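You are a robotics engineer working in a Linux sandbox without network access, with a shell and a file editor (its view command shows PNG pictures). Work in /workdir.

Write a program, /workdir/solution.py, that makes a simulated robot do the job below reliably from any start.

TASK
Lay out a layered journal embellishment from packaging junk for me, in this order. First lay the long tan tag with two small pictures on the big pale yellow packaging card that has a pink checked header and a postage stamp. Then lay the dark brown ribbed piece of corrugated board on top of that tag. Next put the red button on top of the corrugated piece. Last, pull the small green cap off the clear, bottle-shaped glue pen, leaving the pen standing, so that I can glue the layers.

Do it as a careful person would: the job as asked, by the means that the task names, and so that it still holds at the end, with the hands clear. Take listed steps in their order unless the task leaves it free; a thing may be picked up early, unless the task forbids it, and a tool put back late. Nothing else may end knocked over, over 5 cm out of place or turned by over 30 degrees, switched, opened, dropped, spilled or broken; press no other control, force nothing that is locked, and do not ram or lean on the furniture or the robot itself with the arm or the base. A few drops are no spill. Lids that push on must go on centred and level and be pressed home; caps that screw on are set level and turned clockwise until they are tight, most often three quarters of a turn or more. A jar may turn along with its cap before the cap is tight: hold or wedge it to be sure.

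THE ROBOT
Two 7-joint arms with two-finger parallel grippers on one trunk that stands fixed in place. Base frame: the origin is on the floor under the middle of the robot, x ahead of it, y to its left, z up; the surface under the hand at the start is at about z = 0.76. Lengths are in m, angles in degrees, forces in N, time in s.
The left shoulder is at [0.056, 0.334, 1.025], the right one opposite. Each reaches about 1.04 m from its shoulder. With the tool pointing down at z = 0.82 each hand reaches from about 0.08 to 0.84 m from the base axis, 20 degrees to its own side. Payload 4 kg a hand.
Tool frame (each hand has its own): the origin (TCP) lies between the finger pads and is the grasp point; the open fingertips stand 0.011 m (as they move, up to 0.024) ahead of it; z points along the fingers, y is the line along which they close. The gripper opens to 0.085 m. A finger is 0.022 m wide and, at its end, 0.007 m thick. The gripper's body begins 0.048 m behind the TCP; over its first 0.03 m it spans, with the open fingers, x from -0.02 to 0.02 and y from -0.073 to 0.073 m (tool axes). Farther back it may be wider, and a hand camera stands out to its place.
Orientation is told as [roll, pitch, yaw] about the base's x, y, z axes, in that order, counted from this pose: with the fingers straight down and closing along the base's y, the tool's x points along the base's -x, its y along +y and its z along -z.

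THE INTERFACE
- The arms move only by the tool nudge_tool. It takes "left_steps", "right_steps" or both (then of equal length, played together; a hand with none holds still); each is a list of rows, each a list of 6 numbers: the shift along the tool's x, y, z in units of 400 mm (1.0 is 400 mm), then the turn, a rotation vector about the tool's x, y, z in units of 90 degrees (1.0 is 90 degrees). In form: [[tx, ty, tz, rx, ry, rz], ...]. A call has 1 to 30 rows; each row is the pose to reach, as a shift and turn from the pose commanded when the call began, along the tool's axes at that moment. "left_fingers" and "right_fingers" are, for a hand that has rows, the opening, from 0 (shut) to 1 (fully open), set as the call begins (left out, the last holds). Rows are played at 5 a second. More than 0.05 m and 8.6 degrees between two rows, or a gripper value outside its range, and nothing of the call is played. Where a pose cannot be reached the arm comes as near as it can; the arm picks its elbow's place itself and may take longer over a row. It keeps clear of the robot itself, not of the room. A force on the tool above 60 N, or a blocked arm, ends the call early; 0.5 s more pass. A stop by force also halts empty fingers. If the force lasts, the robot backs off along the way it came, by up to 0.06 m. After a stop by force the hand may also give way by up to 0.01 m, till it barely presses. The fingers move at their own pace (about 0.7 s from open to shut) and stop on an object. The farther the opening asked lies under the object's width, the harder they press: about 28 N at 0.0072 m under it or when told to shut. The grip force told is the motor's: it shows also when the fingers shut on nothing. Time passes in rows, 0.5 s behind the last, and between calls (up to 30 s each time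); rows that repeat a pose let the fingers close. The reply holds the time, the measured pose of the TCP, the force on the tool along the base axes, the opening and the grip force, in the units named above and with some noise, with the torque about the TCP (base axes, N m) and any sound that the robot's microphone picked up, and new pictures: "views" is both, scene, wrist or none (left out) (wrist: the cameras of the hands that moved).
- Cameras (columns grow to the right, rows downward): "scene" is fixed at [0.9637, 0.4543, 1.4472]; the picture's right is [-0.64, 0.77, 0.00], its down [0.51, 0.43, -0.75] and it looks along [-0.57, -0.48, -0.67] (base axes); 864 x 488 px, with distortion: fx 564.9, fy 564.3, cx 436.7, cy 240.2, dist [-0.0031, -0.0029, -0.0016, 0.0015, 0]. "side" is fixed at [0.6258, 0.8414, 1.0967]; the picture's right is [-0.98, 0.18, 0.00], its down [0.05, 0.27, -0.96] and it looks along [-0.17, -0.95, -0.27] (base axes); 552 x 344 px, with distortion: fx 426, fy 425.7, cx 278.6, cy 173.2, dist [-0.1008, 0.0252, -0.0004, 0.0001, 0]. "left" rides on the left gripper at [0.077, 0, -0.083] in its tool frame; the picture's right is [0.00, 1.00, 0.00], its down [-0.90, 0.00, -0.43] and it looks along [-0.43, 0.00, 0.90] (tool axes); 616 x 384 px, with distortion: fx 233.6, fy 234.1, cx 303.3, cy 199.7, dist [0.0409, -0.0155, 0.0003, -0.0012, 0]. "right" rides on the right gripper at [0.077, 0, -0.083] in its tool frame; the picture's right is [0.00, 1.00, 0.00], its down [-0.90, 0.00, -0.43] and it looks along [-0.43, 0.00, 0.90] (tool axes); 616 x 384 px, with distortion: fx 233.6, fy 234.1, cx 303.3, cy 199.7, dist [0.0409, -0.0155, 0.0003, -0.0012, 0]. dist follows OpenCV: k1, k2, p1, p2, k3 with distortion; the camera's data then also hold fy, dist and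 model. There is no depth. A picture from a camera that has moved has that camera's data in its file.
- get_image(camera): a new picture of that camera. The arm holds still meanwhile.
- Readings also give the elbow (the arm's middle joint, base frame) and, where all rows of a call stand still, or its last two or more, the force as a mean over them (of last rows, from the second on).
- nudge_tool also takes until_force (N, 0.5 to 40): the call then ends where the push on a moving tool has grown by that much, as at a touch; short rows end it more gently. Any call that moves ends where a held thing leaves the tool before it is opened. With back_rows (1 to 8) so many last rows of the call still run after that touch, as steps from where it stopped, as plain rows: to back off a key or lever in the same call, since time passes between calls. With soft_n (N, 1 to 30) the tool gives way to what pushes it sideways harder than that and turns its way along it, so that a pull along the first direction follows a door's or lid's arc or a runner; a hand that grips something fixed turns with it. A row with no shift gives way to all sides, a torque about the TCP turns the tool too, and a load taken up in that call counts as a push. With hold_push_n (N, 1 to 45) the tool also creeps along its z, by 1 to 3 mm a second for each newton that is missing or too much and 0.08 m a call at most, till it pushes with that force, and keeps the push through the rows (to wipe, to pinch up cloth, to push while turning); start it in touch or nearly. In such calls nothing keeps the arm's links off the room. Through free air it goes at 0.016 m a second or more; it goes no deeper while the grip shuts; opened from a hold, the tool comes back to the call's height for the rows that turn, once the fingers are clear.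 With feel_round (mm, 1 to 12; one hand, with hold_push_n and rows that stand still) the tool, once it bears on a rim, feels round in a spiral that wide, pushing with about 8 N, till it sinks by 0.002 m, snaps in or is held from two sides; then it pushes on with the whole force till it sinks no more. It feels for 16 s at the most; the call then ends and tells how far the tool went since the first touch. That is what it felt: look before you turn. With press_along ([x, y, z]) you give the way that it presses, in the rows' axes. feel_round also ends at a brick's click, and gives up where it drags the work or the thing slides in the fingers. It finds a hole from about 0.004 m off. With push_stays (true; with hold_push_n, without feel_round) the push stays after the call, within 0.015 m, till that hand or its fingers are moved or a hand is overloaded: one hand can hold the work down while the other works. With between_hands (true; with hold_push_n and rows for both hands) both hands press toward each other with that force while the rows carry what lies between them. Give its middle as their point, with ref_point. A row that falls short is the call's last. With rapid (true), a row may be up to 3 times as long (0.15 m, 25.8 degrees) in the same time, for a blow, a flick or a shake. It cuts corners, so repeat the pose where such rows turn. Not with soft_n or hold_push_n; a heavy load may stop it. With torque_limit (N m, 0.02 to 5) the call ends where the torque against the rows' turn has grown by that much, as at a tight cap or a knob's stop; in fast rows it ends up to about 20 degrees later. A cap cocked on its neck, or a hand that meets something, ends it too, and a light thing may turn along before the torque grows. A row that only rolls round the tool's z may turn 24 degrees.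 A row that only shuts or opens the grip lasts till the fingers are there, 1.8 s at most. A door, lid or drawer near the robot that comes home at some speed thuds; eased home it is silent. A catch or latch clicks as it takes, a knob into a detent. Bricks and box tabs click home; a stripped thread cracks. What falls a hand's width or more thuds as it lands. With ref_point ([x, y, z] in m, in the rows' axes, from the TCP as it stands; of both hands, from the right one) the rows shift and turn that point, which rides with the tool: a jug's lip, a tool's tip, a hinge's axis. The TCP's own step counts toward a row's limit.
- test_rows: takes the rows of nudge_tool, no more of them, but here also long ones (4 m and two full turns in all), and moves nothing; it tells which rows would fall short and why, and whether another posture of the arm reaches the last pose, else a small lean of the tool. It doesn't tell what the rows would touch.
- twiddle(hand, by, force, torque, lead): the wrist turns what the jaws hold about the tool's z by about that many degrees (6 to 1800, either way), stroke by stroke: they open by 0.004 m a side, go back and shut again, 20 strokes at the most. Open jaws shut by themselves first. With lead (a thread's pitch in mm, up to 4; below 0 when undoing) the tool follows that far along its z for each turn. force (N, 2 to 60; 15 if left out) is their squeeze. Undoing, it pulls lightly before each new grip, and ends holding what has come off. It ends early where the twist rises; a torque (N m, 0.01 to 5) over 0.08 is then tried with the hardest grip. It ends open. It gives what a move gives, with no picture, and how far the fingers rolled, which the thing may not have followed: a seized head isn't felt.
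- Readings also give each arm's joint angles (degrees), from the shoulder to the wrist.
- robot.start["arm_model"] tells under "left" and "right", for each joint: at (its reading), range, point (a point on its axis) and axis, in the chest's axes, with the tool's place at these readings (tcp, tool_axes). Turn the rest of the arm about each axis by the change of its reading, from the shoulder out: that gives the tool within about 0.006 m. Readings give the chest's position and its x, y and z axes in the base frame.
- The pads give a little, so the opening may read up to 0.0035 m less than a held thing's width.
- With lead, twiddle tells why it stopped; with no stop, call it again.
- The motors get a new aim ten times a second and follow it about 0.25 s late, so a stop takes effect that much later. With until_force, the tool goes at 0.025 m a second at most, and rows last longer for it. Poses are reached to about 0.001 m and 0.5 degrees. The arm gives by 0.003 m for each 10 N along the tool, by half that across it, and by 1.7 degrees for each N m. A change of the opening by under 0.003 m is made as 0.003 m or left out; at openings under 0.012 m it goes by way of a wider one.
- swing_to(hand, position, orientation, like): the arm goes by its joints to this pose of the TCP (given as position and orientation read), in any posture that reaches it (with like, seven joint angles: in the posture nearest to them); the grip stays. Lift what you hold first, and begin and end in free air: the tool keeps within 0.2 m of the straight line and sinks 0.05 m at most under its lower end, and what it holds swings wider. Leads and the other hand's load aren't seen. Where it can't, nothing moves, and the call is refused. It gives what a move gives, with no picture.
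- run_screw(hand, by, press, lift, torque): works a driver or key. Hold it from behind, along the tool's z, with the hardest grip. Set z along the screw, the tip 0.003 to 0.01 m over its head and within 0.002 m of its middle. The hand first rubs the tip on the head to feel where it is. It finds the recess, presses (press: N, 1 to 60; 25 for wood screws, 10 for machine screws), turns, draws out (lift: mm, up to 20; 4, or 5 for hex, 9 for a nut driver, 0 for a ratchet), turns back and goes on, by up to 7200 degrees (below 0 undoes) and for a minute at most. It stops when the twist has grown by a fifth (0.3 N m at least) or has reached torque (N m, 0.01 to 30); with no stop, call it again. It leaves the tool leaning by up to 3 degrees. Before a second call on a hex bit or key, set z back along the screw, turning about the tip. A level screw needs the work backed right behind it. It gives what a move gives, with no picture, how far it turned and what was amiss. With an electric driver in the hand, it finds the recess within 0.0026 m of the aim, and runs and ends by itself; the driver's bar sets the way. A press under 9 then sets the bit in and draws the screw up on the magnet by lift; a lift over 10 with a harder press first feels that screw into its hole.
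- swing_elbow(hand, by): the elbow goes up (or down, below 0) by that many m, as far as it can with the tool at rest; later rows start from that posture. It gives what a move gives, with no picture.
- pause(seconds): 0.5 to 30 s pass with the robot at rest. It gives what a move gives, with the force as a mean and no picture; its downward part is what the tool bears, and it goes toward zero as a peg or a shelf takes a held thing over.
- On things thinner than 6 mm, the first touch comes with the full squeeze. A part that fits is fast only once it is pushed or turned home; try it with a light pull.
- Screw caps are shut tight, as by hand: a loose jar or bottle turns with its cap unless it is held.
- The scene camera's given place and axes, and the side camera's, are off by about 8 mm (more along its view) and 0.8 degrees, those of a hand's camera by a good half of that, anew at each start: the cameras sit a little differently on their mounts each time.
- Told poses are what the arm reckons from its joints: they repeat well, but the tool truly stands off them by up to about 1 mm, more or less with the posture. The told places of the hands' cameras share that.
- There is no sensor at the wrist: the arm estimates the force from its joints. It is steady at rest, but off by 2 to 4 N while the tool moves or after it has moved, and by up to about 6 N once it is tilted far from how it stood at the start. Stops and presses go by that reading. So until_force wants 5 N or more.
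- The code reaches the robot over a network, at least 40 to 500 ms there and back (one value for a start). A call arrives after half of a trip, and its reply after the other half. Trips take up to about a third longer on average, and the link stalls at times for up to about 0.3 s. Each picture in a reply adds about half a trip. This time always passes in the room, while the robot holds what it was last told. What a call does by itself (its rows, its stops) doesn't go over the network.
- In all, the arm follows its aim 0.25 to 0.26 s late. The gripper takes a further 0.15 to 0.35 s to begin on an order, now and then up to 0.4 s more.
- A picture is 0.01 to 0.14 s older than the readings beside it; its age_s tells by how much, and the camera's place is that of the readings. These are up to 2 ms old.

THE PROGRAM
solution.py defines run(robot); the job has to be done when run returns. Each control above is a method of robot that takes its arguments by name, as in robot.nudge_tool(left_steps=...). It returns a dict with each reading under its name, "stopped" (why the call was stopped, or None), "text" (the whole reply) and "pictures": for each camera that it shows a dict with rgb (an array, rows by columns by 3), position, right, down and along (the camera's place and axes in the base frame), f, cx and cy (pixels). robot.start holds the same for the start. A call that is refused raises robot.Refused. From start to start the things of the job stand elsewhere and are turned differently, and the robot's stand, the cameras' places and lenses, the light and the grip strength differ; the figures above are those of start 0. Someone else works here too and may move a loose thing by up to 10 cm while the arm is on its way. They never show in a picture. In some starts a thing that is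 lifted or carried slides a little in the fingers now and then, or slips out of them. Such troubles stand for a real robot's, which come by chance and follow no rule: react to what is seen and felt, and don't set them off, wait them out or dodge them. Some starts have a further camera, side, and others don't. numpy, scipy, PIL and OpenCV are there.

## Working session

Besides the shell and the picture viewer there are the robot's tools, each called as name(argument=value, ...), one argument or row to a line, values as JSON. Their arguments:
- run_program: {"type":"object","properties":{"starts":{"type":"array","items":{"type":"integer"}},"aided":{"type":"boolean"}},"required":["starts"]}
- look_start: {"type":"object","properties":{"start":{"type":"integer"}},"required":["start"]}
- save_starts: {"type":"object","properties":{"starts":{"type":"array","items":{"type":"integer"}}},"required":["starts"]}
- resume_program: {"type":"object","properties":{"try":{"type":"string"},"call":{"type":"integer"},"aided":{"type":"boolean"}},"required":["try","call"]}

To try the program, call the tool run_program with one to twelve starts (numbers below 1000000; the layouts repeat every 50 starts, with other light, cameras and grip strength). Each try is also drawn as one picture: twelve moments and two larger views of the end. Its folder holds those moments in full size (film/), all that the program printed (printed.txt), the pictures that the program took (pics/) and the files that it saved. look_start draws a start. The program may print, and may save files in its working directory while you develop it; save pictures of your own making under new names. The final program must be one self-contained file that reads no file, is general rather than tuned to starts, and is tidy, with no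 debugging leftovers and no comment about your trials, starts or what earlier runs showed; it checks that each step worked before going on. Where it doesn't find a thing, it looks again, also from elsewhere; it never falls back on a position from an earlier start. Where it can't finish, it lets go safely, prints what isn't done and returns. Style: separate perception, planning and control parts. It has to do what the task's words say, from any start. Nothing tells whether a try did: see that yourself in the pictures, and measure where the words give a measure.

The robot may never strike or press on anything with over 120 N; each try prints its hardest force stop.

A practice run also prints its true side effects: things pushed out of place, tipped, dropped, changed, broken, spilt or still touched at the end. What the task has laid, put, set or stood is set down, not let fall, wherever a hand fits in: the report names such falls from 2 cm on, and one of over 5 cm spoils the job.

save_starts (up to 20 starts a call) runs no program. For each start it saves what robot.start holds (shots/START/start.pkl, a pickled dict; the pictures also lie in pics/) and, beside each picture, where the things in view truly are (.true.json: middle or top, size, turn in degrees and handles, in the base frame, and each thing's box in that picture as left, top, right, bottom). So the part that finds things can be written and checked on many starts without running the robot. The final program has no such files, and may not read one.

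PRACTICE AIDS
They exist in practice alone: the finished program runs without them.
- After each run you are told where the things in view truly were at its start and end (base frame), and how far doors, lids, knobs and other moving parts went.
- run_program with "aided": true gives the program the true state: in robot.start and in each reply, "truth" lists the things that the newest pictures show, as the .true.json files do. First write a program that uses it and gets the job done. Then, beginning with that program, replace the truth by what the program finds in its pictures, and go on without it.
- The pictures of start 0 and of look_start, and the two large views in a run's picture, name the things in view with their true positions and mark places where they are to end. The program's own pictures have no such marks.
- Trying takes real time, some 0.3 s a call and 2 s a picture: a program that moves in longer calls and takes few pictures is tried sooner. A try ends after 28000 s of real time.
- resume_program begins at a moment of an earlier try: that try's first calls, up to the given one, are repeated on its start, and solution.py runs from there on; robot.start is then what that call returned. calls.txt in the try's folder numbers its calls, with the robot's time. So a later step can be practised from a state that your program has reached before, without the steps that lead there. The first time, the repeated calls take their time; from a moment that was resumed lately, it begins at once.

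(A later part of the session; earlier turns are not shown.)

```bash
cd /workdir; ls; wc -l src/*.py; cat src/f_job.py
```

```text
__pycache__
dev
pics
runs
shots
solution.py
src
start0
   70 src/a_head.py
  156 src/b_camera.py
  285 src/c_things.py
  325 src/d_planning.py
  141 src/e_control.py
  425 src/f_job.py
 1402 total
# ======================================================================================================================
# The job
# ======================================================================================================================

# Places over the table for the left hand's camera (x, y, yaw, height); the right hand's are their mirror images.
NEAR_LOOKOUTS = [(0.52, 0.25, 90, 0.32), (0.53, 0.06, 130, 0.24), (0.42, 0.16, 180, 0.31), (0.5, 0.14, 240, 0.17)]
FAR_LOOKOUTS = [(0.7, 0.14, 170, 0.31), (0.76, 0.02, 100, 0.33), (0.64, -0.02, 100, 0.33), (0.66, 0.3, 120, 0.33),
                (0.45, 0.4, 190, 0.3)]
HOVER, CARRY = 0.03, 0.018  # the fingertips' height over the table before they come down, and while they carry


class Job:
    def __init__(self, robot):
        self.link = Link(robot)
        self.arms = {side: Arm(self.link, side) for side in SIGN}
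        self.left, self.right = self.arms["left"], self.arms["right"]
        self.edge = self.map = self.cap = self.standing_pen = None
        self.places, self.fetches = {}, count()

    # ---- Looking ----

    def free_arm(self, side):
        """This side's arm, once the other is out of its way."""
        self.arms["left" if side == "right" else "right"].park()
        return self.arms[side]

    def views_from(self, side, lookouts):
        arm, sign = self.free_arm(side), SIGN[side]
        for x, y, yaw, height in lookouts:
            arm.travel(look_pose(side, (x, sign * y), sign * yaw, height), FULL_OPENING)
            yield arm.look()

    def survey(self):
        """Finds how the hands' cameras sit, where the table ends and what lies on it."""
        views = []
        for side in ("right", "left"):
            arm, own = self.arms[side], []
            arm.park()
            for lookouts in (NEAR_LOOKOUTS, FAR_LOOKOUTS):
                own += self.views_from(side, lookouts)
                arm.mount, agreeing = fit_mount(own, (0.5, 0.15 * SIGN[side]))
                if agreeing > 80:
                    break
            views += [view.remounted(arm.mount) for view in own]
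        self.edge = find_table_edge(views)
        if self.edge is None:
            raise Trouble("the table's edge was not found")
        views += self.views_from("left", FAR_LOOKOUTS[:3])
        self.map = TableMap(self.edge)
        for view in sorted(views, key=lambda view: -view.position[2]):
            self.map.update(view)
        for shape in (TAG, CARD, PIECE, BUTTON):
            self.places[shape.name] = find_flat(views, shape, self.edge)
        self.cap = find_cap(views)

    def glance(self, arm, shape, reach=0.04, least_seen=0.4):
        """Looks from where the arm is, near the thing's last known place; gives the new place or None."""
        place = find_flat([arm.look()], shape, self.edge, self.places[shape.name].centre, reach, least_seen)
        if place:
            self.places[shape.name] = place
        return place

    def look_over(self, shape, side):
        """Looks at the thing's last known place from above; gives its new place or None."""
        known = self.places[shape.name]
        arm = self.free_arm(side or nearest_side(known.centre))
        for turn, height in ((0, 0.24), (50, 0.33), (-50, 0.33)):
            arm.travel(look_pose(arm.side, known.centre, easiest_yaw(arm.side, known.centre) + turn, height), FULL_OPENING)
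            view = arm.look()
            self.map.update(view)
            place = find_flat([view], shape, self.edge, known.centre, 0.14, 0.75)
            if place:
                self.places[shape.name] = place
                return place
        return None

    def locate(self, shape, side=None):
        """Looks for the thing where it was last seen, and then all over the table."""
        place = self.places[shape.name] and self.look_over(shape, side)
        for lookouts, looker in product((NEAR_LOOKOUTS, FAR_LOOKOUTS), SIGN):
            if not place:
                self.places[shape.name] = find_flat(self.views_from(looker, lookouts), shape, self.edge)
                place = self.places[shape.name] and self.look_over(shape, side)
        if not place:
            raise Trouble(f"the {shape.name} was not found")
        return place

    def gap_at(self, *shapes):
        return self.map.clearance([(shape, self.places[shape.name]) for shape in shapes])

    def hover(self, arm, shape, pose_for, opening):
        """Brings the fingers over the thing and looks once more, since it may have been moved meanwhile."""
        for _ in range(3):
            before = self.places[shape.name]
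            arm.travel(shifted(pose_for(before), HOVER * UP), FULL_OPENING)
            place = self.glance(arm, shape)
            if not place:
                break
            if level_distance(place.centre, before.centre) < 0.008:
                arm.set_fingers(opening)
                return place
        raise Trouble(f"the {shape.name} is no longer where it was")

    # ---- The tag ----

    def push_tag(self, stroke):
        arm = self.free_arm(stroke.side)
        planned = self.places[TAG.name]
        tag = self.hover(arm, TAG, lambda place: stroke_poses(stroke, place)[0], stroke.opening)
        if level_distance(tag.centre, planned.centre) > 0.008 or abs(wrap(tag.angle - planned.angle, 0, 180)) > 6:
            return
        poses = stroke_poses(stroke, tag)
        above = arm.touch_down(poses[0])
        if above > 0.003:
            raise Trouble("something is under the fingers")
        stopped = arm.play([shifted(pose, (above - 0.001) * UP) for pose in poses[1:]])
        end = stroke.course[-1]
        arm.move(shifted(arm.pose, 0.003 * UP - 0.002 * heading(end[2])), shifted(arm.pose, HOVER * UP), step=0.015)
        self.places[TAG.name] = Place(at_height(end, TABLE), tag.angle + end[2] - stroke.course[0, 2])
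        if stopped:
            raise Trouble(f"the push was stopped: {stopped}")

    def bring_tag_to_edge(self):
        stroke, movable = None, [BUTTON, PIECE]
        for _ in range(16):
            tag = self.locate(TAG)
            if ready_to_grip(tag, self.edge):
                return
            stroke = plan_push(tag, self.edge, self.gap_at(TAG), stroke)
            if stroke:
                self.push_tag(stroke)
            else:
                self.clear_the_way(tag, movable)
        raise Trouble("the tag did not get to the table's edge")

    def clear_the_way(self, tag, movable):
        """Takes the nearest of these other layers away from the tag, and off the list."""
        distances = [level_distance(self.locate(shape).centre, tag.centre) for shape in movable]
        if min(distances, default=1) > 0.2:
            raise Trouble("no way was found to slide the tag")
        self.set_aside(movable.pop(np.argmin(distances)), np.array([self.edge + 0.12, max(0.1, tag.centre[1] + 0.25)]))

    def grip_tag(self):
        """Takes the overhanging end between the fingers and lifts the tag; gives how deep it is held."""
        arm, tag = self.free_arm("right"), self.places[TAG.name]
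        direction, depth = wrap(tag.angle, 0, 180), min(DEEPEST_GRIP, overhang_depth(tag, self.edge))
        far_end = at_height(tag.centre, TABLE + TAG.thickness) + TAG_HALF_LENGTH * heading(direction)
        pose = raised_tag_pose(far_end, direction, depth, 0)
        beside = shifted(pose, 0.05 * heading(90))
        arm.park()
        arm.swing(SIDEWAYS, SIDEWAYS_JOINTS)
        arm.move(shifted(beside, 0.05 * UP), beside, step=0.025, opening=0.032)
        arm.move(pose, step=0.008)
        arm.set_fingers(0.016)
        arm.play([raised_tag_pose(far_end, direction, depth, slope) for slope in np.linspace(2, TAG_SLOPE, 10)])
        arm.set_fingers(0.0)
        if not arm.holds(0.0003, 0.005):
            raise Trouble("the fingers shut on nothing")
        arm.rise(0.016, 0.005)
        return depth

    def lay_tag(self):
        card = self.locate(CARD, "left")
        if self.places[TAG.name] and lies_on(TAG, self.locate(TAG), card):
            return
        self.bring_tag_to_edge()
        depth = self.grip_tag()
        arm, watcher = self.right, self.left
        watcher.travel(look_pose("left", card.centre + (0.0, 0.07, 0), 180, 0.28), FULL_OPENING)
        for short in (0.17, 0.0):
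            card = self.glance(watcher, CARD, 0.12) or card
            far_end, direction = tag_landing(card)
            self.places[TAG.name] = Place(far_end - TAG_HALF_LENGTH * heading(direction), direction)
            pose = raised_tag_pose(far_end, direction, depth)
            arm.move(shifted(pose, 0.016 * UP - short * heading(direction)), step=0.02)
        arm.move(shifted(pose, 0.002 * UP), step=0.004)
        arm.set_fingers(0.02)
        arm.play(tag_lowering_poses(far_end, direction, depth, 0.02))
        arm.move(shifted(arm.pose, -0.035 * heading(direction)), step=0.003)
        arm.move(shifted(arm.pose, 0.08 * UP - 0.05 * heading(direction)))
        tag = self.locate(TAG, "left")
        if not lies_on(TAG, tag, self.glance(watcher, CARD) or card):
            raise Trouble("the tag did not end on the card")

    # ---- The piece and the button ----

    def pick(self, arm, shape, pose_for=None):
        """Pinches the thing, from above unless `pose_for` gives another pose for its place, and lifts it a little."""
        pinch, gap_at = PINCHES[shape.name], self.gap_at(shape)

        def from_above(place):
            yaw = pinch_yaw(arm.side, shape, place, self.edge, gap_at)
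            return tips_pose(arm.side, place.centre, yaw, pinch.opening)

        pose_for = pose_for or from_above
        pose = pose_for(self.hover(arm, shape, pose_for, pinch.opening))
        above = arm.touch_down(pose)
        if above > 0.004:
            raise Trouble("something is under the fingers")
        arm.move(shifted(pose, (above + tip_length(pinch.width) - tip_length(pinch.opening) - 0.0007) * UP))
        arm.set_fingers(pinch.squeeze)
        if not arm.holds(pinch.width - 0.004, pinch.width + 0.008):
            raise Trouble(f"the fingers did not get hold of the {shape.name}")
        arm.rise(CARRY, 0.006)

    def carry(self, arm, shape, goal):
        """Takes the held thing, low over the table, to above the goal."""
        try:
            arm.move(Pose(at_height(goal.position, TABLE + CARRY + tip_length(arm.opening)), goal.angles), step=0.025)
        finally:
            self.places[shape.name] = Place(at_height(arm.pose.position, TABLE), 0.0)
        if not arm.holds(0.01):
            raise Trouble(f"the {shape.name} slipped out")

    def put(self, arm, shape, target, goal):
        """Sets the held thing down at the target, which the hand does in the pose `goal`."""
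        self.carry(arm, shape, goal)
        arm.touch_down(goal, slack=0.003)
        arm.rise(0.0007)
        arm.set_fingers(PINCHES[shape.name].width + 0.011)
        arm.rise(HOVER, 0.008)
        self.places[shape.name] = Place(target, 0.0)

    def set_aside(self, shape, near):
        place = self.locate(shape)
        sides = [side for side in ("right", "left") if reaches_upright(side, place.centre)]
        arm = self.free_arm(nearest_side(place.centre) if len(sides) != 1 else sides[0])
        spot = free_spot(self.edge, self.gap_at(shape), near, 0.035 + np.abs(shape.outline).max(), SIGN)
        self.pick(arm, shape)
        self.put(arm, shape, spot, tips_pose(arm.side, spot, arm.pose.angles[2], arm.opening))
        self.locate(shape, arm.side)

    def stack(self, shape, support):
        """Lays the thing on the middle of the support, with the fingers closing across the support."""
        place = self.locate(shape)
        if not reaches_upright("left", place.centre) or place.centre[1] < -0.16:
            self.set_aside(shape, np.array([self.edge + 0.15, 0.0]))
        base = self.locate(support, "left")
        if lies_on(shape, self.places[shape.name], base):
            return
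        arm, yaw = self.left, wrap(base.angle, easiest_yaw("left", base.centre), 180)
        self.pick(arm, shape)
        if level_distance(arm.pose.position, base.centre) > 0.12:
            self.carry(arm, shape, tips_pose("left", base.centre + 0.16 * heading(yaw), yaw, arm.opening))
        top = base.centre + support.thickness * UP
        self.put(arm, shape, top, tips_pose("left", top, yaw, arm.opening))
        if not lies_on(shape, self.locate(shape, "left"), self.locate(support, "left")):
            raise Trouble(f"the {shape.name} did not end on the middle of the {support.name}")

    # ---- The pen ----

    def locate_cap(self):
        views = []
        if self.cap is not None:
            lookouts = [(*(self.cap[:2] + offset), 100, 0.33) for offset in ((-0.19, -0.06), (-0.06, 0.02))]
            views += self.views_from("left", lookouts)
        for side in ("left", "right", None):
            self.cap = find_cap(views)
            if self.cap is not None:
                return self.cap
            if side:
                views += self.views_from(side, FAR_LOOKOUTS[1:4] + NEAR_LOOKOUTS[:2])
        raise Trouble("the glue pen's cap was not found")

    def sight_cap(self):
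        """Finds the cap anew from where the two hands are; gives the left hand's view."""
        view = self.left.look()
        cap = find_cap([view, self.right.look()])
        if cap is None or np.linalg.norm(cap - self.cap) > 0.015:
            raise Trouble("the glue pen is no longer where it was")
        self.cap = cap
        return view

    def hold_pen(self):
        """Takes the pen's body in the left hand, with the right one waiting near the cap."""
        holder, puller = self.left, self.right
        cap = self.locate_cap()
        self.free_arm("left").travel(backed_off(pen_hold_pose(cap), 0.08, 0.09), 0.062)
        holder.move(backed_off(pen_hold_pose(cap), 0.06), step=0.02)
        puller.travel(backed_off(cap_grip_pose(cap), 0.09), 0.04)
        self.standing_pen = self.sight_cap()
        hold = pen_hold_pose(self.cap)
        holder.move(backed_off(hold, 0.04), hold, step=0.008)
        puller.move(backed_off(cap_grip_pose(self.cap), 0.04), step=0.02)
        self.sight_cap()
        holder.set_fingers(0.027)
        if not holder.holds(0.026, 0.04):
            raise Trouble("the fingers did not get hold of the pen")

    def pull_cap(self):
        self.hold_pen()
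        self.sight_cap()
        puller = self.right
        puller.move(cap_grip_pose(self.cap), step=0.006)
        puller.set_fingers(0.004)
        if not puller.holds(0.008, 0.017):
            raise Trouble("the fingers did not get hold of the cap")
        grip = puller.pose
        puller.play([shifted(grip, rise * UP) for rise in (*np.arange(0.003, 0.02, 0.003), 0.026, 0.034)])
        if shows_green_at(self.left.look(), self.cap):
            raise Trouble("the cap stayed on the pen")

    def release_pen(self):
        holder, before, self.standing_pen = self.left, self.standing_pen, None
        holder.set_fingers(0.062)
        holder.move(backed_off(holder.pose, 0.04), step=0.008)
        holder.move(before.hand, step=0.02)
        if likeness(before, holder.look(), self.cap - 0.085 * UP, self.cap - 0.015 * UP) < 0.5:
            print("The glue pen may not be standing as it did.")

    # ---- The cap ----

    def lower_cap(self):
        """Stands the cap that was pulled off on the nearest bare part of the table."""
        arm = self.right
        spot = free_spot(self.edge, self.gap_at(), self.cap, 0.04, ["right"])
        rest = shifted(cap_grip_pose(self.cap), spot + 0.008 * UP - self.cap)
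        self.places[CAP.name] = Place(at_height((spot + self.cap) / 2, TABLE), 0.0)
        if not arm.holds(0.008):
            raise Trouble("the cap slipped out")
        arm.move(shifted(arm.pose, 0.06 * heading(bearing(spot - self.cap))), shifted(rest, 0.03 * UP), step=0.025)
        self.places[CAP.name] = Upright(spot, 0.0)
        arm.touch_down(rest, slack=0.004)
        arm.set_fingers(0.03)
        arm.move(backed_off(arm.pose, 0.04, 0.03), step=0.01)

    def fetch_cap(self, cap, spot):
        """Brings the cap out from beside the pen, each time from another direction in case something is in the way."""
        directions = fetching_directions(cap, self.cap)
        if not directions:
            raise Trouble("the cap lies too near the glue pen")
        direction = directions[next(self.fetches) % len(directions)]
        arm = self.free_arm("left" if direction < 0 else "right")
        self.pick(arm, CAP, lambda place: fetching_pose(arm.side, place, direction))
        held = self.places[CAP.name].centre
        self.put(arm, CAP, spot, shifted(arm.pose, spot - held - CARRY * UP))

    def turn_cap(self, cap, spot):
        arm = self.free_arm("right" if reaches_upright("right", cap.centre) else "left")
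        self.pick(arm, CAP)
        yaw = arm.pose.angles[2] + RIGHTING_DIRECTION - self.places[CAP.name].angle
        self.put(arm, CAP, spot, tips_pose(arm.side, spot, yaw, arm.opening))

    def right_cap(self):
        arm = self.free_arm("right")
        self.pick(arm, CAP, lambda place: righting_pose(place, RIGHTING_SLOPES[0]))
        poses = [righting_pose(self.places[CAP.name], slope) for slope in np.linspace(*RIGHTING_SLOPES, 6)]
        arm.move(*(shifted(pose, CARRY * UP) for pose in poses[1:]))
        arm.touch_down(poses[-1])
        arm.set_fingers(0.03)
        arm.move(backed_off(arm.pose, 0.04), backed_off(arm.pose, 0.04, 0.08), step=0.01)
        arm.park()

    def put_cap_down(self):
        """Leaves the cap standing on the table, also if it has fallen on the way."""
        if self.standing_pen:
            self.lower_cap()
            self.release_pen()
        for _ in range(6):
            self.locate(CAP, "left")
            cap = self.locate(CAP, "left")  # now from straight above
            if isinstance(cap, Upright):
                return
            spot = free_spot(self.edge, self.gap_at(CAP), np.array([self.edge + 0.17, 0.0]), 0.06, SIGN)
            if ready_to_right(cap, spot):
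                self.right_cap()
            elif in_the_open(cap, self.cap):
                self.turn_cap(cap, spot)
            else:
                self.fetch_cap(cap, spot)
        raise Trouble("the cap does not stand")

    # ---- The whole ----

    def finish(self):
        """Makes sure that the layers still lie as they were laid, and takes the hands away."""
        card = self.locate(CARD, "left")
        tag, piece, button = (self.glance(self.left, shape) for shape in (TAG, PIECE, BUTTON))
        if not (tag and lies_on(TAG, tag, card)):
            self.lay_tag()
        if not (tag and piece and lies_on(PIECE, piece, tag)):
            self.stack(PIECE, TAG)
        if not (piece and button and lies_on(BUTTON, button, piece)):
            self.stack(BUTTON, PIECE)
        self.free_arm("left").park()

    def recover(self):
        """Sets down what the hands hold, lets go and takes them away."""
        for arm in (self.right, self.left):
            if arm is self.left and self.standing_pen:
                self.release_pen()
            elif arm.holds(0.0003):
                low = Pose(at_height(arm.pose.position, TABLE + tip_length(arm.opening)), arm.pose.angles)
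                arm.play(between(arm.pose, low, 0.003), until_force=5)
                arm.set_fingers(arm.opening + 0.015)
            eased = shifted(arm.pose, 0.015 * UP)
            arm.play(between(arm.pose, eased, 0.005) + between(eased, backed_off(eased, 0.05), 0.01))
            arm.park()

    def attempt(self, step, *arguments, tries=5):
        for left_over in reversed(range(tries)):
            try:
                return step(*arguments)
            except Trouble as trouble:
                print(f"Trouble: {trouble}.")
                self.recover()
                if not left_over:
                    raise


def run(robot):
    job = Job(robot)
    steps = [("looking over the table", job.survey),
             ("laying the tag on the card", job.lay_tag),
             ("laying the corrugated piece on the tag", job.stack, PIECE, TAG),
             ("putting the red button on the piece", job.stack, BUTTON, PIECE),
             ("pulling the cap off the glue pen", job.pull_cap),
             ("setting the cap down", job.put_cap_down),
             ("checking the layers and clearing the hands", job.finish)]
    try:
        while steps:
            job.attempt(*steps[0][1:])
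            print(f"Done: {steps.pop(0)[0]}.")
    except Trouble as trouble:
        print(f"Stopped: {trouble}. Not done: {'; '.join(step[0] for step in steps)}.")
```

```bash
cd /workdir; cat src/a_head.py src/d_planning.py
```

```text
"""Lays a tag on a card, a piece of corrugated board on the tag and a button on the piece, then uncaps the glue pen.

Lengths are in metres, angles in degrees and forces in newtons; places are in the robot's base frame.
The parts are: geometry, perception (pictures to things), planning (things to poses), control (poses to motion)
and the job itself.
"""
from collections import namedtuple
from functools import cached_property
from itertools import combinations, count, product

import cv2
import numpy as np
from scipy.optimize import least_squares
from scipy.spatial.transform import Rotation

# ======================================================================================================================
# Geometry
# ======================================================================================================================

TABLE = 0.7603
UP = np.array([0.0, 0.0, 1.0])
TOOL_DOWN = np.diag([-1.0, 1.0, -1.0])
FULL_OPENING = 0.085
FINGER_WIDTH, FINGER_THICKNESS = 0.022, 0.007
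CAMERA_ON_TOOL = np.array([0.077, 0.0, -0.083])

Pose = namedtuple("Pose", "position angles")  # of the TCP; angles are roll, pitch and yaw


class Trouble(Exception):
    """A step cannot be carried on."""


def heading(angle):
    """The level unit vector at this angle from the base's x axis."""
    return np.array([np.cos(np.radians(angle)), np.sin(np.radians(angle)), 0.0])


def bearing(vector):
    return float(np.degrees(np.arctan2(vector[1], vector[0])))


def wrap(angle, about=0.0, period=360.0):
    """The equivalent angle that lies nearest to `about`."""
    return (angle - about + period / 2) % period - period / 2 + about


def at_height(point, z):
    return np.array([point[0], point[1], z])


def level_distance(a, b):
    return float(np.hypot(a[0] - b[0], a[1] - b[1]))


def tool_axes(angles):
    """The tool's x, y and z axes, as columns."""
    return Rotation.from_euler("xyz", angles, degrees=True).as_matrix() @ TOOL_DOWN


def shifted(pose, shift):
    return Pose(pose.position + shift, pose.angles)


def tip_length(opening):
    """How far the fingertips stand ahead of the TCP."""
    return float(np.interp(opening, [0.0, 0.0205, 0.0355, 0.0505, 0.0655, 0.0752, 0.0853],
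                           [0.0241, 0.0240, 0.0229, 0.0209, 0.0175, 0.0146, 0.0108]))


# ======================================================================================================================
# Planning
# ======================================================================================================================

SIGN = {"left": 1, "right": -1}
WRIST_LENGTH, LONGEST_REACH, SHORTEST_REACH = 0.31, 0.72, 0.27  # the reaches are from shoulder to wrist
WIDEST_TURN = 150  # of the hand about the vertical, either way from the middle of the last joint's range


def shoulder(side):
    return np.array([0.056, 0.334 * SIGN[side], 1.025])


def in_reach(side, pose):
    wrist = pose.position - WRIST_LENGTH * tool_axes(pose.angles)[:, 2]
    return SHORTEST_REACH < np.linalg.norm(wrist - shoulder(side)) < LONGEST_REACH


def easiest_yaw(side, points):
    """The yaw at which the last joint is in the middle of its range: the camera is on the far side of the hand."""
    away = np.asarray(points)[..., :2] - shoulder(side)[:2]
    return np.degrees(np.arctan2(away[..., 1], away[..., 0])) + 180 * SIGN[side]


def downward_pose(side, target, yaw, tool_point):
    """The pose that puts a point of the tool frame on the target, leaning outward only as far as the reach demands."""
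    easiest = easiest_yaw(side, target)
    yaw = np.clip(wrap(yaw, easiest), easiest - WIDEST_TURN, easiest + WIDEST_TURN)
    for lean in range(0, 32):
        angles = np.array([*(lean * heading(easiest - yaw)[1::-1] * (-1, 1)), yaw])
        pose = Pose(target - tool_axes(angles) @ tool_point, angles)
        if in_reach(side, pose):
            return pose
    raise Trouble(f"the {side} hand cannot reach {np.round(target, 2)}")


def tips_pose(side, target, yaw, opening):
    return downward_pose(side, target, yaw, UP * tip_length(opening))


def look_pose(side, target, yaw, height):
    """Has the target in the part of the picture that the fingers leave free, from a camera that high over it."""
    return downward_pose(side, at_height(target, TABLE), yaw, CAMERA_ON_TOOL + height * np.array([-0.14, 0, 1]))


def reaches_upright(side, points):
    distance = np.linalg.norm(np.asarray(points)[..., :2] - shoulder(side)[:2], axis=-1)
    return (distance > SHORTEST_REACH + 0.01) & (distance < LONGEST_REACH - 0.01)


def nearest_side(point):
    return "left" if point[1] > 0.05 else "right"


# ---- Sliding the tag: it is too thin to pinch off the table, so it is pushed till one end stands over the edge. ----

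# `course` holds the tag's x, y and the direction of the push, step by step; `to_follow` counts the strokes after this.
Stroke = namedtuple("Stroke", "side course lead opening to_follow")
# The side pushed, how far the fingers' middle is behind the tag's, their opening, the turn per metre and the most steps.
Push = namedtuple("Push", "quarter_turns lead opening bend steps")

PUSHES = [Push(turns, TAG_HALF_WIDTH + FINGER_WIDTH / 2, 0.066, bend, steps)
          for turns in (1, 3) for bend, steps in ((0, 30), (-380, 30), (380, 30), (-750, 20), (750, 20))]
PUSHES += [Push(turns, TAG_HALF_LENGTH + FINGER_WIDTH / 2, 0.044, 0, 16) for turns in (0, 2)]
# Where there is no room beside the tag the fingers press on its face, which it follows only in part.
DRAGS = [Push(turns, 0.0, 0.066, 0, 7) for turns in (1, 3)] + [Push(turns, -0.05, 0.026, 0, 7) for turns in (0, 2)]
# The room kept round the tag, how far in from the table's edge the fingers stay, and the pushes to choose from.
Care = namedtuple("Care", "margin outermost pushes")
CARES = [Care(0.018, 0.008, PUSHES), Care(0.008, 0.0, PUSHES), Care(0.008, 0.004, PUSHES + DRAGS)]
PUSH_STEP, RUN_UP = 0.006, 0.006
FREE_STRIP = 0.255  # along the table's edge; farther in, the fingers would drag papers that hardly show
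GRIP_OFFSET, DEEPEST_GRIP, SHALLOWEST_GRIP = 0.012, 0.02, 0.014  # aside of the tag's axis, and in from its end


def level(angles):
    return np.stack([np.cos(np.radians(angles)), np.sin(np.radians(angles))], -1)


def overhang_depth(tag, edge):
    """How far the lower finger can go in under the tag's near end before it meets the table's edge."""
    angle = np.radians(wrap(tag.angle, 0, 180))
    beyond = edge - 0.002 - tag.centre[0] + (GRIP_OFFSET - FINGER_WIDTH / 2) * abs(np.sin(angle))
    return TAG_HALF_LENGTH + beyond / max(np.cos(angle), 0.1)


def ready_to_grip(tag, edge):
    """The right hand comes from beyond the edge and at a slant, which keeps its wrist clear of the trunk."""
    direction = wrap(tag.angle, 0, 180)
    end = tag.centre - TAG_HALF_LENGTH * heading(direction)
    return -60 < direction < -41 and end[0] > 0.267 and -0.33 < tag.centre[1] < -0.11 \
        and overhang_depth(tag, edge) > SHALLOWEST_GRIP


def at_the_edge(states, edge, _):
    """The tag's places that a push aims for: well inside what is ready to grip, and safe from tipping over the edge."""
    inside, angle = states[..., 0] - edge, wrap(states[..., 2], 0, 180)
    return (np.abs(inside - 0.026) < 0.004) & (np.abs(angle + 49) < 3.5) & (np.abs(states[..., 1] + 0.22) < 0.085)


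def on_the_way(states, edge, tag):
    """The places to make do with while the edge is too many strokes away: nearer to the open part of the table."""
    middle = np.array([edge + 0.13, -0.15])
    return np.linalg.norm(states[..., :2] - middle, axis=-1) < level_distance(tag.centre, middle) - 0.04


def courses(states, push):
    """Where the tag goes from each state (x, y, angle) under this push, step by step."""
    directions = states[:, 2:] + 90 * push.quarter_turns + push.bend * PUSH_STEP * np.arange(push.steps + 1)
    moves = np.cumsum(PUSH_STEP * level((directions[:, 1:] + directions[:, :-1]) / 2), axis=1)
    places = states[:, None, :2] + np.pad(moves, ((0, 0), (1, 0), (0, 0)))
    return np.concatenate([places, directions[..., None]], -1)


def tag_gap(course, push, gap_at):
    """The tag's distance from other things all along courses."""
    along, across = (level(course[..., 2] - 90 * push.quarter_turns + turn) for turn in (0, 90))
    spots = [(x, y) for x in np.linspace(-1, 1, 7) for y in (-1, 1)] + [(x, y) for x in (-1, 1) for y in (-0.33, 0.33)]
    return np.minimum.reduce([gap_at(course[..., :2] + x * TAG_HALF_LENGTH * along + y * TAG_HALF_WIDTH * across)
                              for x, y in spots])


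def possible_steps(course, push, edge, gap_at, care):
    """For each hand, a mask of the steps through which it can follow the courses."""
    ahead, aside = level(course[..., 2]), level(course[..., 2] + 90) * (push.opening + FINGER_THICKNESS) / 2
    hand, gap = course[..., :2] - push.lead * ahead, tag_gap(course, push, gap_at)
    free = gap > np.minimum(care.margin, gap[:, :1] - 0.002)
    free &= course[..., 0] > np.minimum(edge + 0.021, course[:, :1, 0] - 1e-4)
    for back in (0, RUN_UP + 0.008):
        fingers = np.array([hand + aside, hand - aside]) - back * ahead
        outer, inner = fingers[..., 0].min(axis=0) - edge, fingers[..., 0].max(axis=0) - edge
        free &= gap_at(fingers).min(axis=0) > care.margin / 2 + 0.008
        free &= (outer > care.outermost) & (inner > 0.004) & (inner < FREE_STRIP + 0.012 * (push in DRAGS))
    for side in ("right", "left"):
        easiest = easiest_yaw(side, hand)
        middle = course[:, push.steps // 3, 2:]
        yaw = course[..., 2] - middle + wrap(middle, easiest[:, :1], 180)
        able = free & reaches_upright(side, hand) & (np.abs(yaw - easiest) < WIDEST_TURN)
        yield side, np.logical_and.accumulate(able & (SIGN[side] * hand[..., 1] > -0.16), axis=1)


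def search_strokes(tag, edge, gap_at, care, most, aim):
    """The first of the fewest strokes that bring the tag past the other things to what is aimed for; or None."""
    states, costs, firsts = np.array([[*tag.centre[:2], tag.angle]]), np.zeros(1), None
    strokes, visited = [], np.zeros(0, int)
    for made in range(most):
        reached = []
        for push in care.pushes:
            course = courses(states, push)
            taken = np.zeros(course.shape[:2], bool)
            taken[:, 0] = True
            for side, able in possible_steps(course, push, edge, gap_at, care):
                rows, steps = np.nonzero(able & ~taken)
                taken |= able
                first = len(strokes) + np.arange(len(steps)) if firsts is None else firsts[rows]
                if firsts is None:
                    strokes += [Stroke(side, course[0, :step + 1], push.lead, push.opening, 0) for step in steps]
                cost = costs[rows] + 3 * abs(push.lead - 0.042) + 0.2 * (side == "left") + steps * PUSH_STEP * (2 + abs(push.bend) / 300)
                reached.append((course[rows, steps] - (0, 0, 90 * push.quarter_turns), cost, first))
        states, costs, firsts = (np.concatenate(part) for part in zip(*reached))
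        done = aim(states, edge, tag)
        if done.any():
            return strokes[firsts[done][np.argmin(costs[done])]]._replace(to_follow=made)
        order = np.argsort(costs)
        order = order[states[order, 0] > min(edge + 0.035, tag.centre[0])]
        cells = (np.round(states[order] % (9, 9, 180) / (0.012, 0.02, 8)) @ (100000, 100, 1)).astype(int)
        cells, unique = np.unique(cells, return_index=True)
        keep = order[unique[~np.isin(cells, visited)]]
        states, costs, firsts, visited = states[keep], costs[keep], firsts[keep], np.union1d(visited, cells)
    return None


def plan_push(tag, edge, gap_at, last):
    """The next stroke on the tag's way to the edge, or None; a plan once begun may use up some of its room."""
    choices = [(care, last.to_follow, at_the_edge) for care in CARES[:2] if last]
    choices += [(care, 5, at_the_edge) for care in CARES] + [(care, 3, on_the_way) for care in CARES[1:]]
    strokes = (search_strokes(tag, edge, gap_at, *choice) for choice in choices)
    return next((stroke for stroke in strokes if stroke), None)


def stroke_poses(stroke, tag):
    """The hand's poses for a stroke, fitted to where the tag now is, with the fingertips at the table's height."""
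    start = stroke.course[0]
    turn = wrap(tag.angle - start[2], 0, 90)
    middles = Place(at_height(tag.centre, TABLE), turn).carry(stroke.course[:, :2] - start[:2])
    directions = stroke.course[:, 2] + turn
    hands = [middles[0] - (stroke.lead + RUN_UP) * heading(directions[0])]
    hands += [middle - stroke.lead * heading(direction) for middle, direction in zip(middles, directions)]
    halfway = directions[len(directions) // 2]
    yaws = np.r_[directions[0], directions] - halfway + wrap(halfway, easiest_yaw(stroke.side, hands[0]), 180)
    return [Pose(hand + UP * tip_length(stroke.opening), np.array([0, 0, yaw])) for hand, yaw in zip(hands, yaws)]


# ---- Holding the tag by its faces: the right hand points along it and a little down, one finger above the other. ----

TAG_SLOPE, RELEASE_SLOPE = 20, 40


def tag_grip_pose(end, direction, slope, depth):
    """The pose in which the fingers reach `depth` past the tag's near end, whose middle is at `end`."""
    angles = np.array([slope - 90, 0, direction + 90])
    along = tool_axes(angles)[:, 2]
    return Pose(end - GRIP_OFFSET * heading(direction + 90) + (depth - tip_length(0.002)) * along, angles)


def near_end(far_end, direction, rise):
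    """The middle of the tag's near end when that is `rise` higher than the far one."""
    return far_end - np.sqrt((2 * TAG_HALF_LENGTH) ** 2 - rise ** 2) * heading(direction) + rise * UP


def raised_tag_pose(far_end, direction, depth, slope=TAG_SLOPE):
    rise = 2 * TAG_HALF_LENGTH * np.sin(np.radians(slope))
    return tag_grip_pose(near_end(far_end, direction, rise), direction, TAG_SLOPE, depth)


def tag_lowering_poses(far_end, direction, depth, opening):
    """With the far end at rest, the lower finger brings the near end down as far as the hand fits under it."""
    highest = 2 * TAG_HALF_LENGTH * np.sin(np.radians(TAG_SLOPE)) - opening / 2
    lowest = 0.002 + FINGER_THICKNESS * np.cos(np.radians(RELEASE_SLOPE)) + depth * np.sin(np.radians(RELEASE_SLOPE))
    poses = []
    for slope, rise in np.linspace((TAG_SLOPE, highest), (RELEASE_SLOPE, lowest), 12):
        pose = tag_grip_pose(near_end(far_end, direction, rise), direction, slope, depth)
        poses.append(shifted(pose, np.cross(tool_axes(pose.angles)[:, 2], heading(direction + 90)) * opening / 2))
    return poses


def tag_landing(card):
    """Where the tag's far end goes on the card, short of the stamp, and the direction from which it is laid."""
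    direction = np.clip(wrap(card.angle, 0, 180), -25, 30)
    return card.centre + (TAG_HALF_LENGTH - 0.008) * heading(direction) + CARD.thickness * UP, direction


# ---- Pinching the piece and the button from above. ----

# The opening to come down with, the thing's width between the fingers, and the opening asked to hold it.
Pinch = namedtuple("Pinch", "opening width squeeze")
PINCHES = {PIECE.name: Pinch(0.052, 0.037, 0.033), BUTTON.name: Pinch(0.034, 0.016, 0.009),
           CAP.name: Pinch(0.029, 0.013, 0.004)}


def pinch_yaw(side, shape, place, edge, gap_at):
    """The hand's yaw for a pinch: across a long thing; round the button, where the fingers have most room."""
    easiest = easiest_yaw(side, place.centre)
    if shape is not BUTTON:
        return wrap(place.angle, easiest, 180)
    yaws = easiest + np.arange(-90, 91, 10)
    spread = (PINCHES[shape.name].opening + FINGER_THICKNESS) / 2
    spots = np.array([place.centre[:2] + x * level(yaws) + y * level(yaws + 90)
                      for x in (-0.01, 0, 0.01) for y in (-spread, spread)])
    room = np.minimum(gap_at(spots), 0.016 + spots[..., 0] - edge).min(axis=0)
    return yaws[np.argmax(np.minimum(room, 0.025) - 5e-5 * np.abs(yaws - easiest))]


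def free_spot(edge, gap_at, near, room, sides):
    """The bare place on the table nearest to `near` that has this much room and that these hands reach."""
    spots = np.stack(np.meshgrid(edge + np.arange(0.07, 0.25, 0.01), np.arange(-0.3, 0.4, 0.01)), -1).reshape(-1, 2)
    fit = np.logical_and.reduce([gap_at(spots) > room] + [reaches_upright(side, spots) for side in sides])
    if not fit.any():
        raise Trouble("the table has no free place")
    return at_height(spots[fit][np.argmin(np.linalg.norm(spots[fit] - near[:2], axis=1))], TABLE)


def lies_on(shape, place, support):
    """Whether a layer lies near enough to the middle of the one under it."""
    leeway = {TAG.name: (0.035, 0.025), PIECE.name: (0.025, 0.012), BUTTON.name: (0.015, 0.007)}[shape.name]
    return bool(np.all(np.abs(support.local(place.centre)) < leeway))


# ---- The pen: the left hand holds its body from the side and the right hand takes the cap from above the other side. ----

def slanted_pose(side, target, directions, slope, tool_point):
    """Puts a point of the tool frame on the target, camera up, pointing in the first direction that is in reach."""
    for direction in directions:
        angles = np.array([0, 90 - slope, direction + 180 * SIGN[side]])
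        pose = Pose(target - tool_axes(angles) @ tool_point, angles)
        if in_reach(side, pose):
            return pose
    raise Trouble(f"the {side} hand cannot reach {np.round(target, 2)}")


def pen_hold_pose(cap):
    return slanted_pose("left", cap - 0.047 * UP, (-60, -50, -40, -30), 20, 0.005 * UP)


def cap_grip_pose(cap):
    return slanted_pose("right", cap + 0.004 * UP, (55, 45, 35, 25), 45, 0.017 * UP)


def backed_off(pose, distance, rise=0.0):
    """The same pose, this far back along the tool and this much higher."""
    return shifted(pose, rise * UP - distance * tool_axes(pose.angles)[:, 2])


# ---- A fallen cap is brought into the open, turned to lie along the right hand, and tilted up onto its base. ----

HEEL = np.array([-FINGER_WIDTH / 2, 0, tip_length(PINCHES[CAP.name].opening)])  # the fingertips' corner away from the camera
RIGHTING_DIRECTION, RIGHTING_SLOPES = 88, (104, 22)


def in_the_open(cap, pen):
    return pen[0] - cap.centre[0] > 0.15


def fetching_directions(cap, pen):
    """The directions for a slanted pinch of the cap that have the pen ahead of the fingertips or well aside."""
    offsets = {turn: Place(cap.centre, turn).local(pen) for turn in (-10, 20, -35, 45, -60, 70)}
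    return [turn for turn, (ahead, aside) in offsets.items() if ahead > 0.027 or abs(aside) > 0.1]


def fetching_pose(side, cap, direction):
    return slanted_pose(side, cap.centre - 0.003 * heading(direction), [direction], 45, HEEL)


def ready_to_right(cap, spot):
    return level_distance(cap.centre, spot) < 0.04 and abs(wrap(cap.angle - RIGHTING_DIRECTION)) < 25


def righting_pose(cap, slope):
    """The hand round the lying cap with its heel just past the base, the fingers' lowest corner on the table."""
    if abs(wrap(cap.angle - RIGHTING_DIRECTION)) > 40:
        raise Trouble("the cap has turned away")
    heel = cap.centre - (CAP_HALF_LENGTH + 0.001) * heading(cap.angle)
    heel = heel + FINGER_WIDTH * max(0.0, -np.cos(np.radians(slope))) * UP
    return slanted_pose("right", heel, [cap.angle], slope, HEEL)
```

```bash
cd /workdir; cat src/e_control.py; cat dev/debug.py; cat dev/build.sh dev/sum.sh dev/lg.sh
```

```text
# ======================================================================================================================
# Control
# ======================================================================================================================

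PARKING = {side: Pose(np.array([0.4, 0.44 * sign, 1.0]), np.array([0, 0, 120.0 * sign])) for side, sign in SIGN.items()}
PARKING_JOINTS = {side: [15 * sign, 20, 0, 95, 0, 65, 70] for side, sign in SIGN.items()}
ABOVE_ALL = 0.92  # from this height of the TCP on, the fingers clear the pen
SIDEWAYS, SIDEWAYS_JOINTS = Pose(np.array([0.33, -0.17, 0.93]), np.array([-70, 0, 45.0])), [70, 45, -17, 121, 55, 88, 95]


class Link:
    """The robot and its newest readings."""

    def __init__(self, robot):
        self.robot, self.readings = robot, robot.start

    def call(self, control, **arguments):
        """Runs a control that moves; gives the reason why it stopped early, if it did."""
        try:
            self.readings = getattr(self.robot, control)(**arguments)
        except self.robot.Refused as refusal:
            raise Trouble(f"{control} was refused: {refusal}") from None
        return self.readings["stopped"]


def between(start, goal, step):
    """Poses from one to the other, near enough to each other to be played as rows."""
    shift, turn = goal.position - start.position, goal.angles - start.angles
    rows = int(max(1, np.ceil(np.linalg.norm(shift) / step), np.ceil(np.abs(turn).sum() / 8)))
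    return [Pose(start.position + shift * k / rows, start.angles + turn * k / rows) for k in range(1, rows + 1)]


class Arm:
    """One arm with its gripper and camera."""

    def __init__(self, link, side):
        self.link, self.side = link, side
        self.mount = np.zeros(6)
        self.yaw_guide = 0.0  # near the true yaw, to tell in which turn the told one is meant

    def reading(self, name):
        return self.link.readings[f"{self.side}_{name}"]

    @property
    def pose(self):
        roll, pitch, yaw = self.reading("orientation")
        return Pose(np.array(self.reading("position"), float), np.array([roll, pitch, wrap(yaw, self.yaw_guide)]))

    @property
    def opening(self):
        return float(self.reading("grip_width"))

    def holds(self, thinnest, thickest=FULL_OPENING):
        return thinnest < self.opening < thickest and self.reading("gripper_force") > 4

    def is_at(self, goal, within=0.004):
        turn = Rotation.from_matrix(tool_axes(self.pose.angles).T @ tool_axes(goal.angles))
        return np.linalg.norm(self.pose.position - goal.position) < within and turn.magnitude() < np.radians(2.5)

    def look(self):
        picture = self.link.robot.get_image(camera=self.side)["pictures"][self.side]
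        return View(picture, self.pose, self.opening, self.mount)

    def play(self, poses, opening=None, **options):
        """Goes through the poses; gives the reason why it stopped early, if it did."""
        if opening is not None:
            options[f"{self.side}_fingers"] = min(opening / FULL_OPENING, 1.0)
        while poses:
            start = self.pose
            poses = between(start, poses[0], 0.045) + poses[1:]
            axes, part, poses = tool_axes(start.angles), poses[:20], poses[20:]
            rows = [np.r_[axes.T @ (pose.position - start.position) / 0.4,
                          Rotation.from_matrix(axes.T @ tool_axes(pose.angles)).as_rotvec(degrees=True) / 90].tolist()
                    for pose in part]
            self.yaw_guide = (start.angles[2] + part[-1].angles[2]) / 2
            stopped = self.link.call("nudge_tool", **{f"{self.side}_steps": rows}, **options)
            if stopped:
                return stopped
        return None

    def move(self, *goals, step=0.04, opening=None):
        """Goes through the goals in straight lines and makes sure that it has come to the last."""
        poses = [self.pose]
        for goal in goals:
            poses += between(poses[-1], goal, step)
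        stopped = self.play(poses[1:], opening)
        if not stopped and not self.is_at(goals[-1]):
            stopped = self.play(between(self.pose, goals[-1], step))
        if stopped or not self.is_at(goals[-1]):
            raise Trouble(f"the {self.side} hand fell short: {stopped or 'out of reach'}")

    def travel(self, goal, opening=None):
        """Goes up, across and down; a hand that is above everything on the table sinks as it goes across."""
        start = self.pose
        top = max(goal.position[2], min(start.position[2], ABOVE_ALL))
        self.move(shifted(start, max(0.0, top - start.position[2]) * UP), Pose(at_height(goal.position, top), goal.angles),
                  goal, opening=opening)

    def rise(self, distance, step=0.02):
        self.move(shifted(self.pose, distance * UP), step=step)

    def set_fingers(self, opening):
        self.play([self.pose] * 2, opening)

    def swing(self, goal, joints):
        """Goes through free air to the goal, in the posture nearest to these joint angles."""
        self.yaw_guide = goal.angles[2]
        orientation = [float(wrap(angle)) for angle in goal.angles]
        stopped = self.link.call("swing_to", hand=self.side, position=goal.position.tolist(), orientation=orientation, like=joints)
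        if stopped or not self.is_at(goal, 0.01):
            raise Trouble(f"the {self.side} hand fell short: {stopped or 'out of reach'}")

    def park(self):
        """Takes the hand out of the way and the arm back to a posture with room in all its joints."""
        if self.is_at(PARKING[self.side], 0.01):
            return
        start = self.pose
        if start.position[2] < 0.97:
            inward = min(0.0, 0.5 - start.position[0]) * heading(0)
            top = shifted(start, max(0.0, ABOVE_ALL - start.position[2]) * UP)
            clear = Pose(at_height(start.position + inward, 0.97), start.angles)
            self.play(between(start, top, 0.04) + between(top, clear, 0.04))
        self.swing(PARKING[self.side], PARKING_JOINTS[self.side])

    def touch_down(self, goal, slack=0.002):
        """Comes down gently till the hand bears on something at about the goal's height."""
        stopped = self.play(between(self.pose, shifted(goal, 0.008 * UP), 0.005), until_force=10)
        if stopped:
            raise Trouble(f"the {self.side} hand did not get down: {stopped}")
        last = np.inf
        for _ in range(5):
            stopped = self.play(between(self.pose, shifted(goal, -(slack + 0.003) * UP), 0.002), until_force=5)
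            if stopped and "force" not in stopped:
                raise Trouble(f"the {self.side} hand was stopped: {stopped}")
            above = self.pose.position[2] - goal.position[2]
            if above < slack or last - above < 0.0007:  # a stop higher up may be a false one: it counts once it repeats
                return above
            last = above
        return last




# ---- development tail ----
import pickle as _pk, inspect as _ins
_NAMES={'tag':'finished kraft tag','card':'cream hang card with a checked header','corrugated piece':'piece of inked corrugated board','red button':'red button','cap':'cap of the glue pen','pen':'glue pen'}
_T={}; _log=open('log.txt','w'); _views=[]; _n=[0]; _finds=[]
def _p(*a): print('%3d'%_n[0],*a,file=_log,flush=True)
def _true(shape):
    t=_T.get(_NAMES[shape.name])
    if t is None: return None
    c=np.array(t['centre']); a=t['yaw']
    if shape is TAG: return Place(Place(c,a).carry(np.array([-0.002,-0.0017])),a+0.5)
    if shape is PIECE: return Place(Place(c,a+78).carry(np.array([-0.0003,-0.0068])),a+78)
    if shape is CARD: return Place(Place(c,a+90).carry(np.array([-0.0095,0.001])),a+90)
    return Place(c,0)
def _note(r):
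    _n[0]+=1
    for t in r.get('truth') or []:
        o=_T.get(t['name']); _T[t['name']]=t
        if o and 'yaw' in t and (np.linalg.norm(np.array(o['centre'])-t['centre'])>0.0025 or abs(o['tilt']-t['tilt'])>3): _p('      ~',t['name'][:14],t['centre'],t['yaw'],t['tilt'],t['foot_top_z'])
        elif o: _T[t['name']]=dict(o) if 0 else t
_call=Link.call
def _c(self,control,**k):
    who=[f.function for f in _ins.stack(0)[1:6] if f.function not in('play',)]
    try: return _call(self,control,**k)
    finally:
        r=self.readings; h=k.get('hand') or ('left' if 'left_steps' in k else 'right')
        _n[0]+=1; _p('t%.0f'%r['time_s'],'<'.join(who[:3]),h[0],r[h+'_position'],[round(x) for x in r[h+'_orientation']],'Fz',r[h+'_wrist_force'][2],'w',r[h+'_grip_width'],r[h+'_gripper_force'],'q',[round(x) for x in r[h+'_joint angles']],(r['stopped'] or '')[:90]); _n[0]-=1; _note(r)
Link.call=_c
def _look(self):
    r=self.link.robot.get_image(camera=self.side); _note(r)
    v=View(r['pictures'][self.side],self.pose,self.opening,self.mount); v.n=_n[0]
    _views.append(dict(n=_n[0],side=self.side,pic={k:x for k,x in v.picture.items() if k!='rgb'},hand=tuple(v.hand),opening=v.opening,mount=self.mount.copy(),T=dict(_T))); _pk.dump(_views,open('views.pkl','wb'))
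    return v
Arm.look=_look
_ff=find_flat
def find_flat(views,shape,edge,centre=None,reach=0.27,least=0.85):
    p=_ff(views,shape,edge,centre,reach,least); t=_true(shape)
    s='none' if p is None else '%s %.0f'%(np.round(p.centre,3).tolist(),p.angle)
    if p and t: s+=' err %s %.1f'%(np.round(t.local(at_height(p.centre,t.centre[2]))*1000,1).tolist(),0 if shape is BUTTON else wrap(p.angle-t.angle,0,180))
    _p('   find',shape.name,reach,s)
    return p
_fc=find_cap
def find_cap(views):
    p=_fc(views); t=_T.get(_NAMES['cap']); _p('   find cap',p if p is None else np.round(p,4).tolist(),'err',t and p is not None and np.round((p-t['centre'])*1000,1).tolist()); return p
_fm=fit_mount
def fit_mount(v,c):
    m,n=_fm(v,c); _p('   mount',np.round(m[:3]*1000,1),np.round(m[3:],2),n); return m,n
_fe=find_table_edge
def find_table_edge(v):
    e=_fe(v); _p('   edge',e); return e
_pp=plan_push
def plan_push(*a):
    s=_pp(*a); _p('   plan',s and (s.side,s.opening,np.round(s.course[[0,-1]],3).tolist())); return s
_lk=likeness
def likeness(*a):
    x=_lk(*a); _p('   likeness',x); return x
_print=print
def print(*a,**k):
    if 'file' not in k: _print('%3d'%_n[0],'>>',*a,file=_log,flush=True)
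    _print(*a,**k)
_run=run
def run(robot):
    _note(robot.start); _n[0]=0; _run(robot)
#!/bin/sh
cd /workdir; cat src/[a-z]_*.py > solution.py; [ "$1" = debug ] && cat dev/debug.py >> solution.py; python3 -m py_compile solution.py && wc -l solution.py
#!/bin/sh
# sum.sh NNN : short account of each start of a batch
for d in /workdir/runs/$1_start*; do echo "== $d"; grep -E ">> (Trou|Stop|The)|   find .* none|None|   plan|likeness" $d/log.txt | sed 's/ q \[[^]]*\]//' | cut -c1-130 | head -${2:-14}; done
#!/bin/sh
# lg.sh run from to : compact log
awk -v a=${2:-0} -v b=${3:-9999} '$1>=a && $1<=b' /workdir/runs/$1*/log.txt | sed 's/ q \[[^]]*\]//; s/stopped in row [0-9]* ([a-z]* hand): //' | cut -c1-${4:-140}
```

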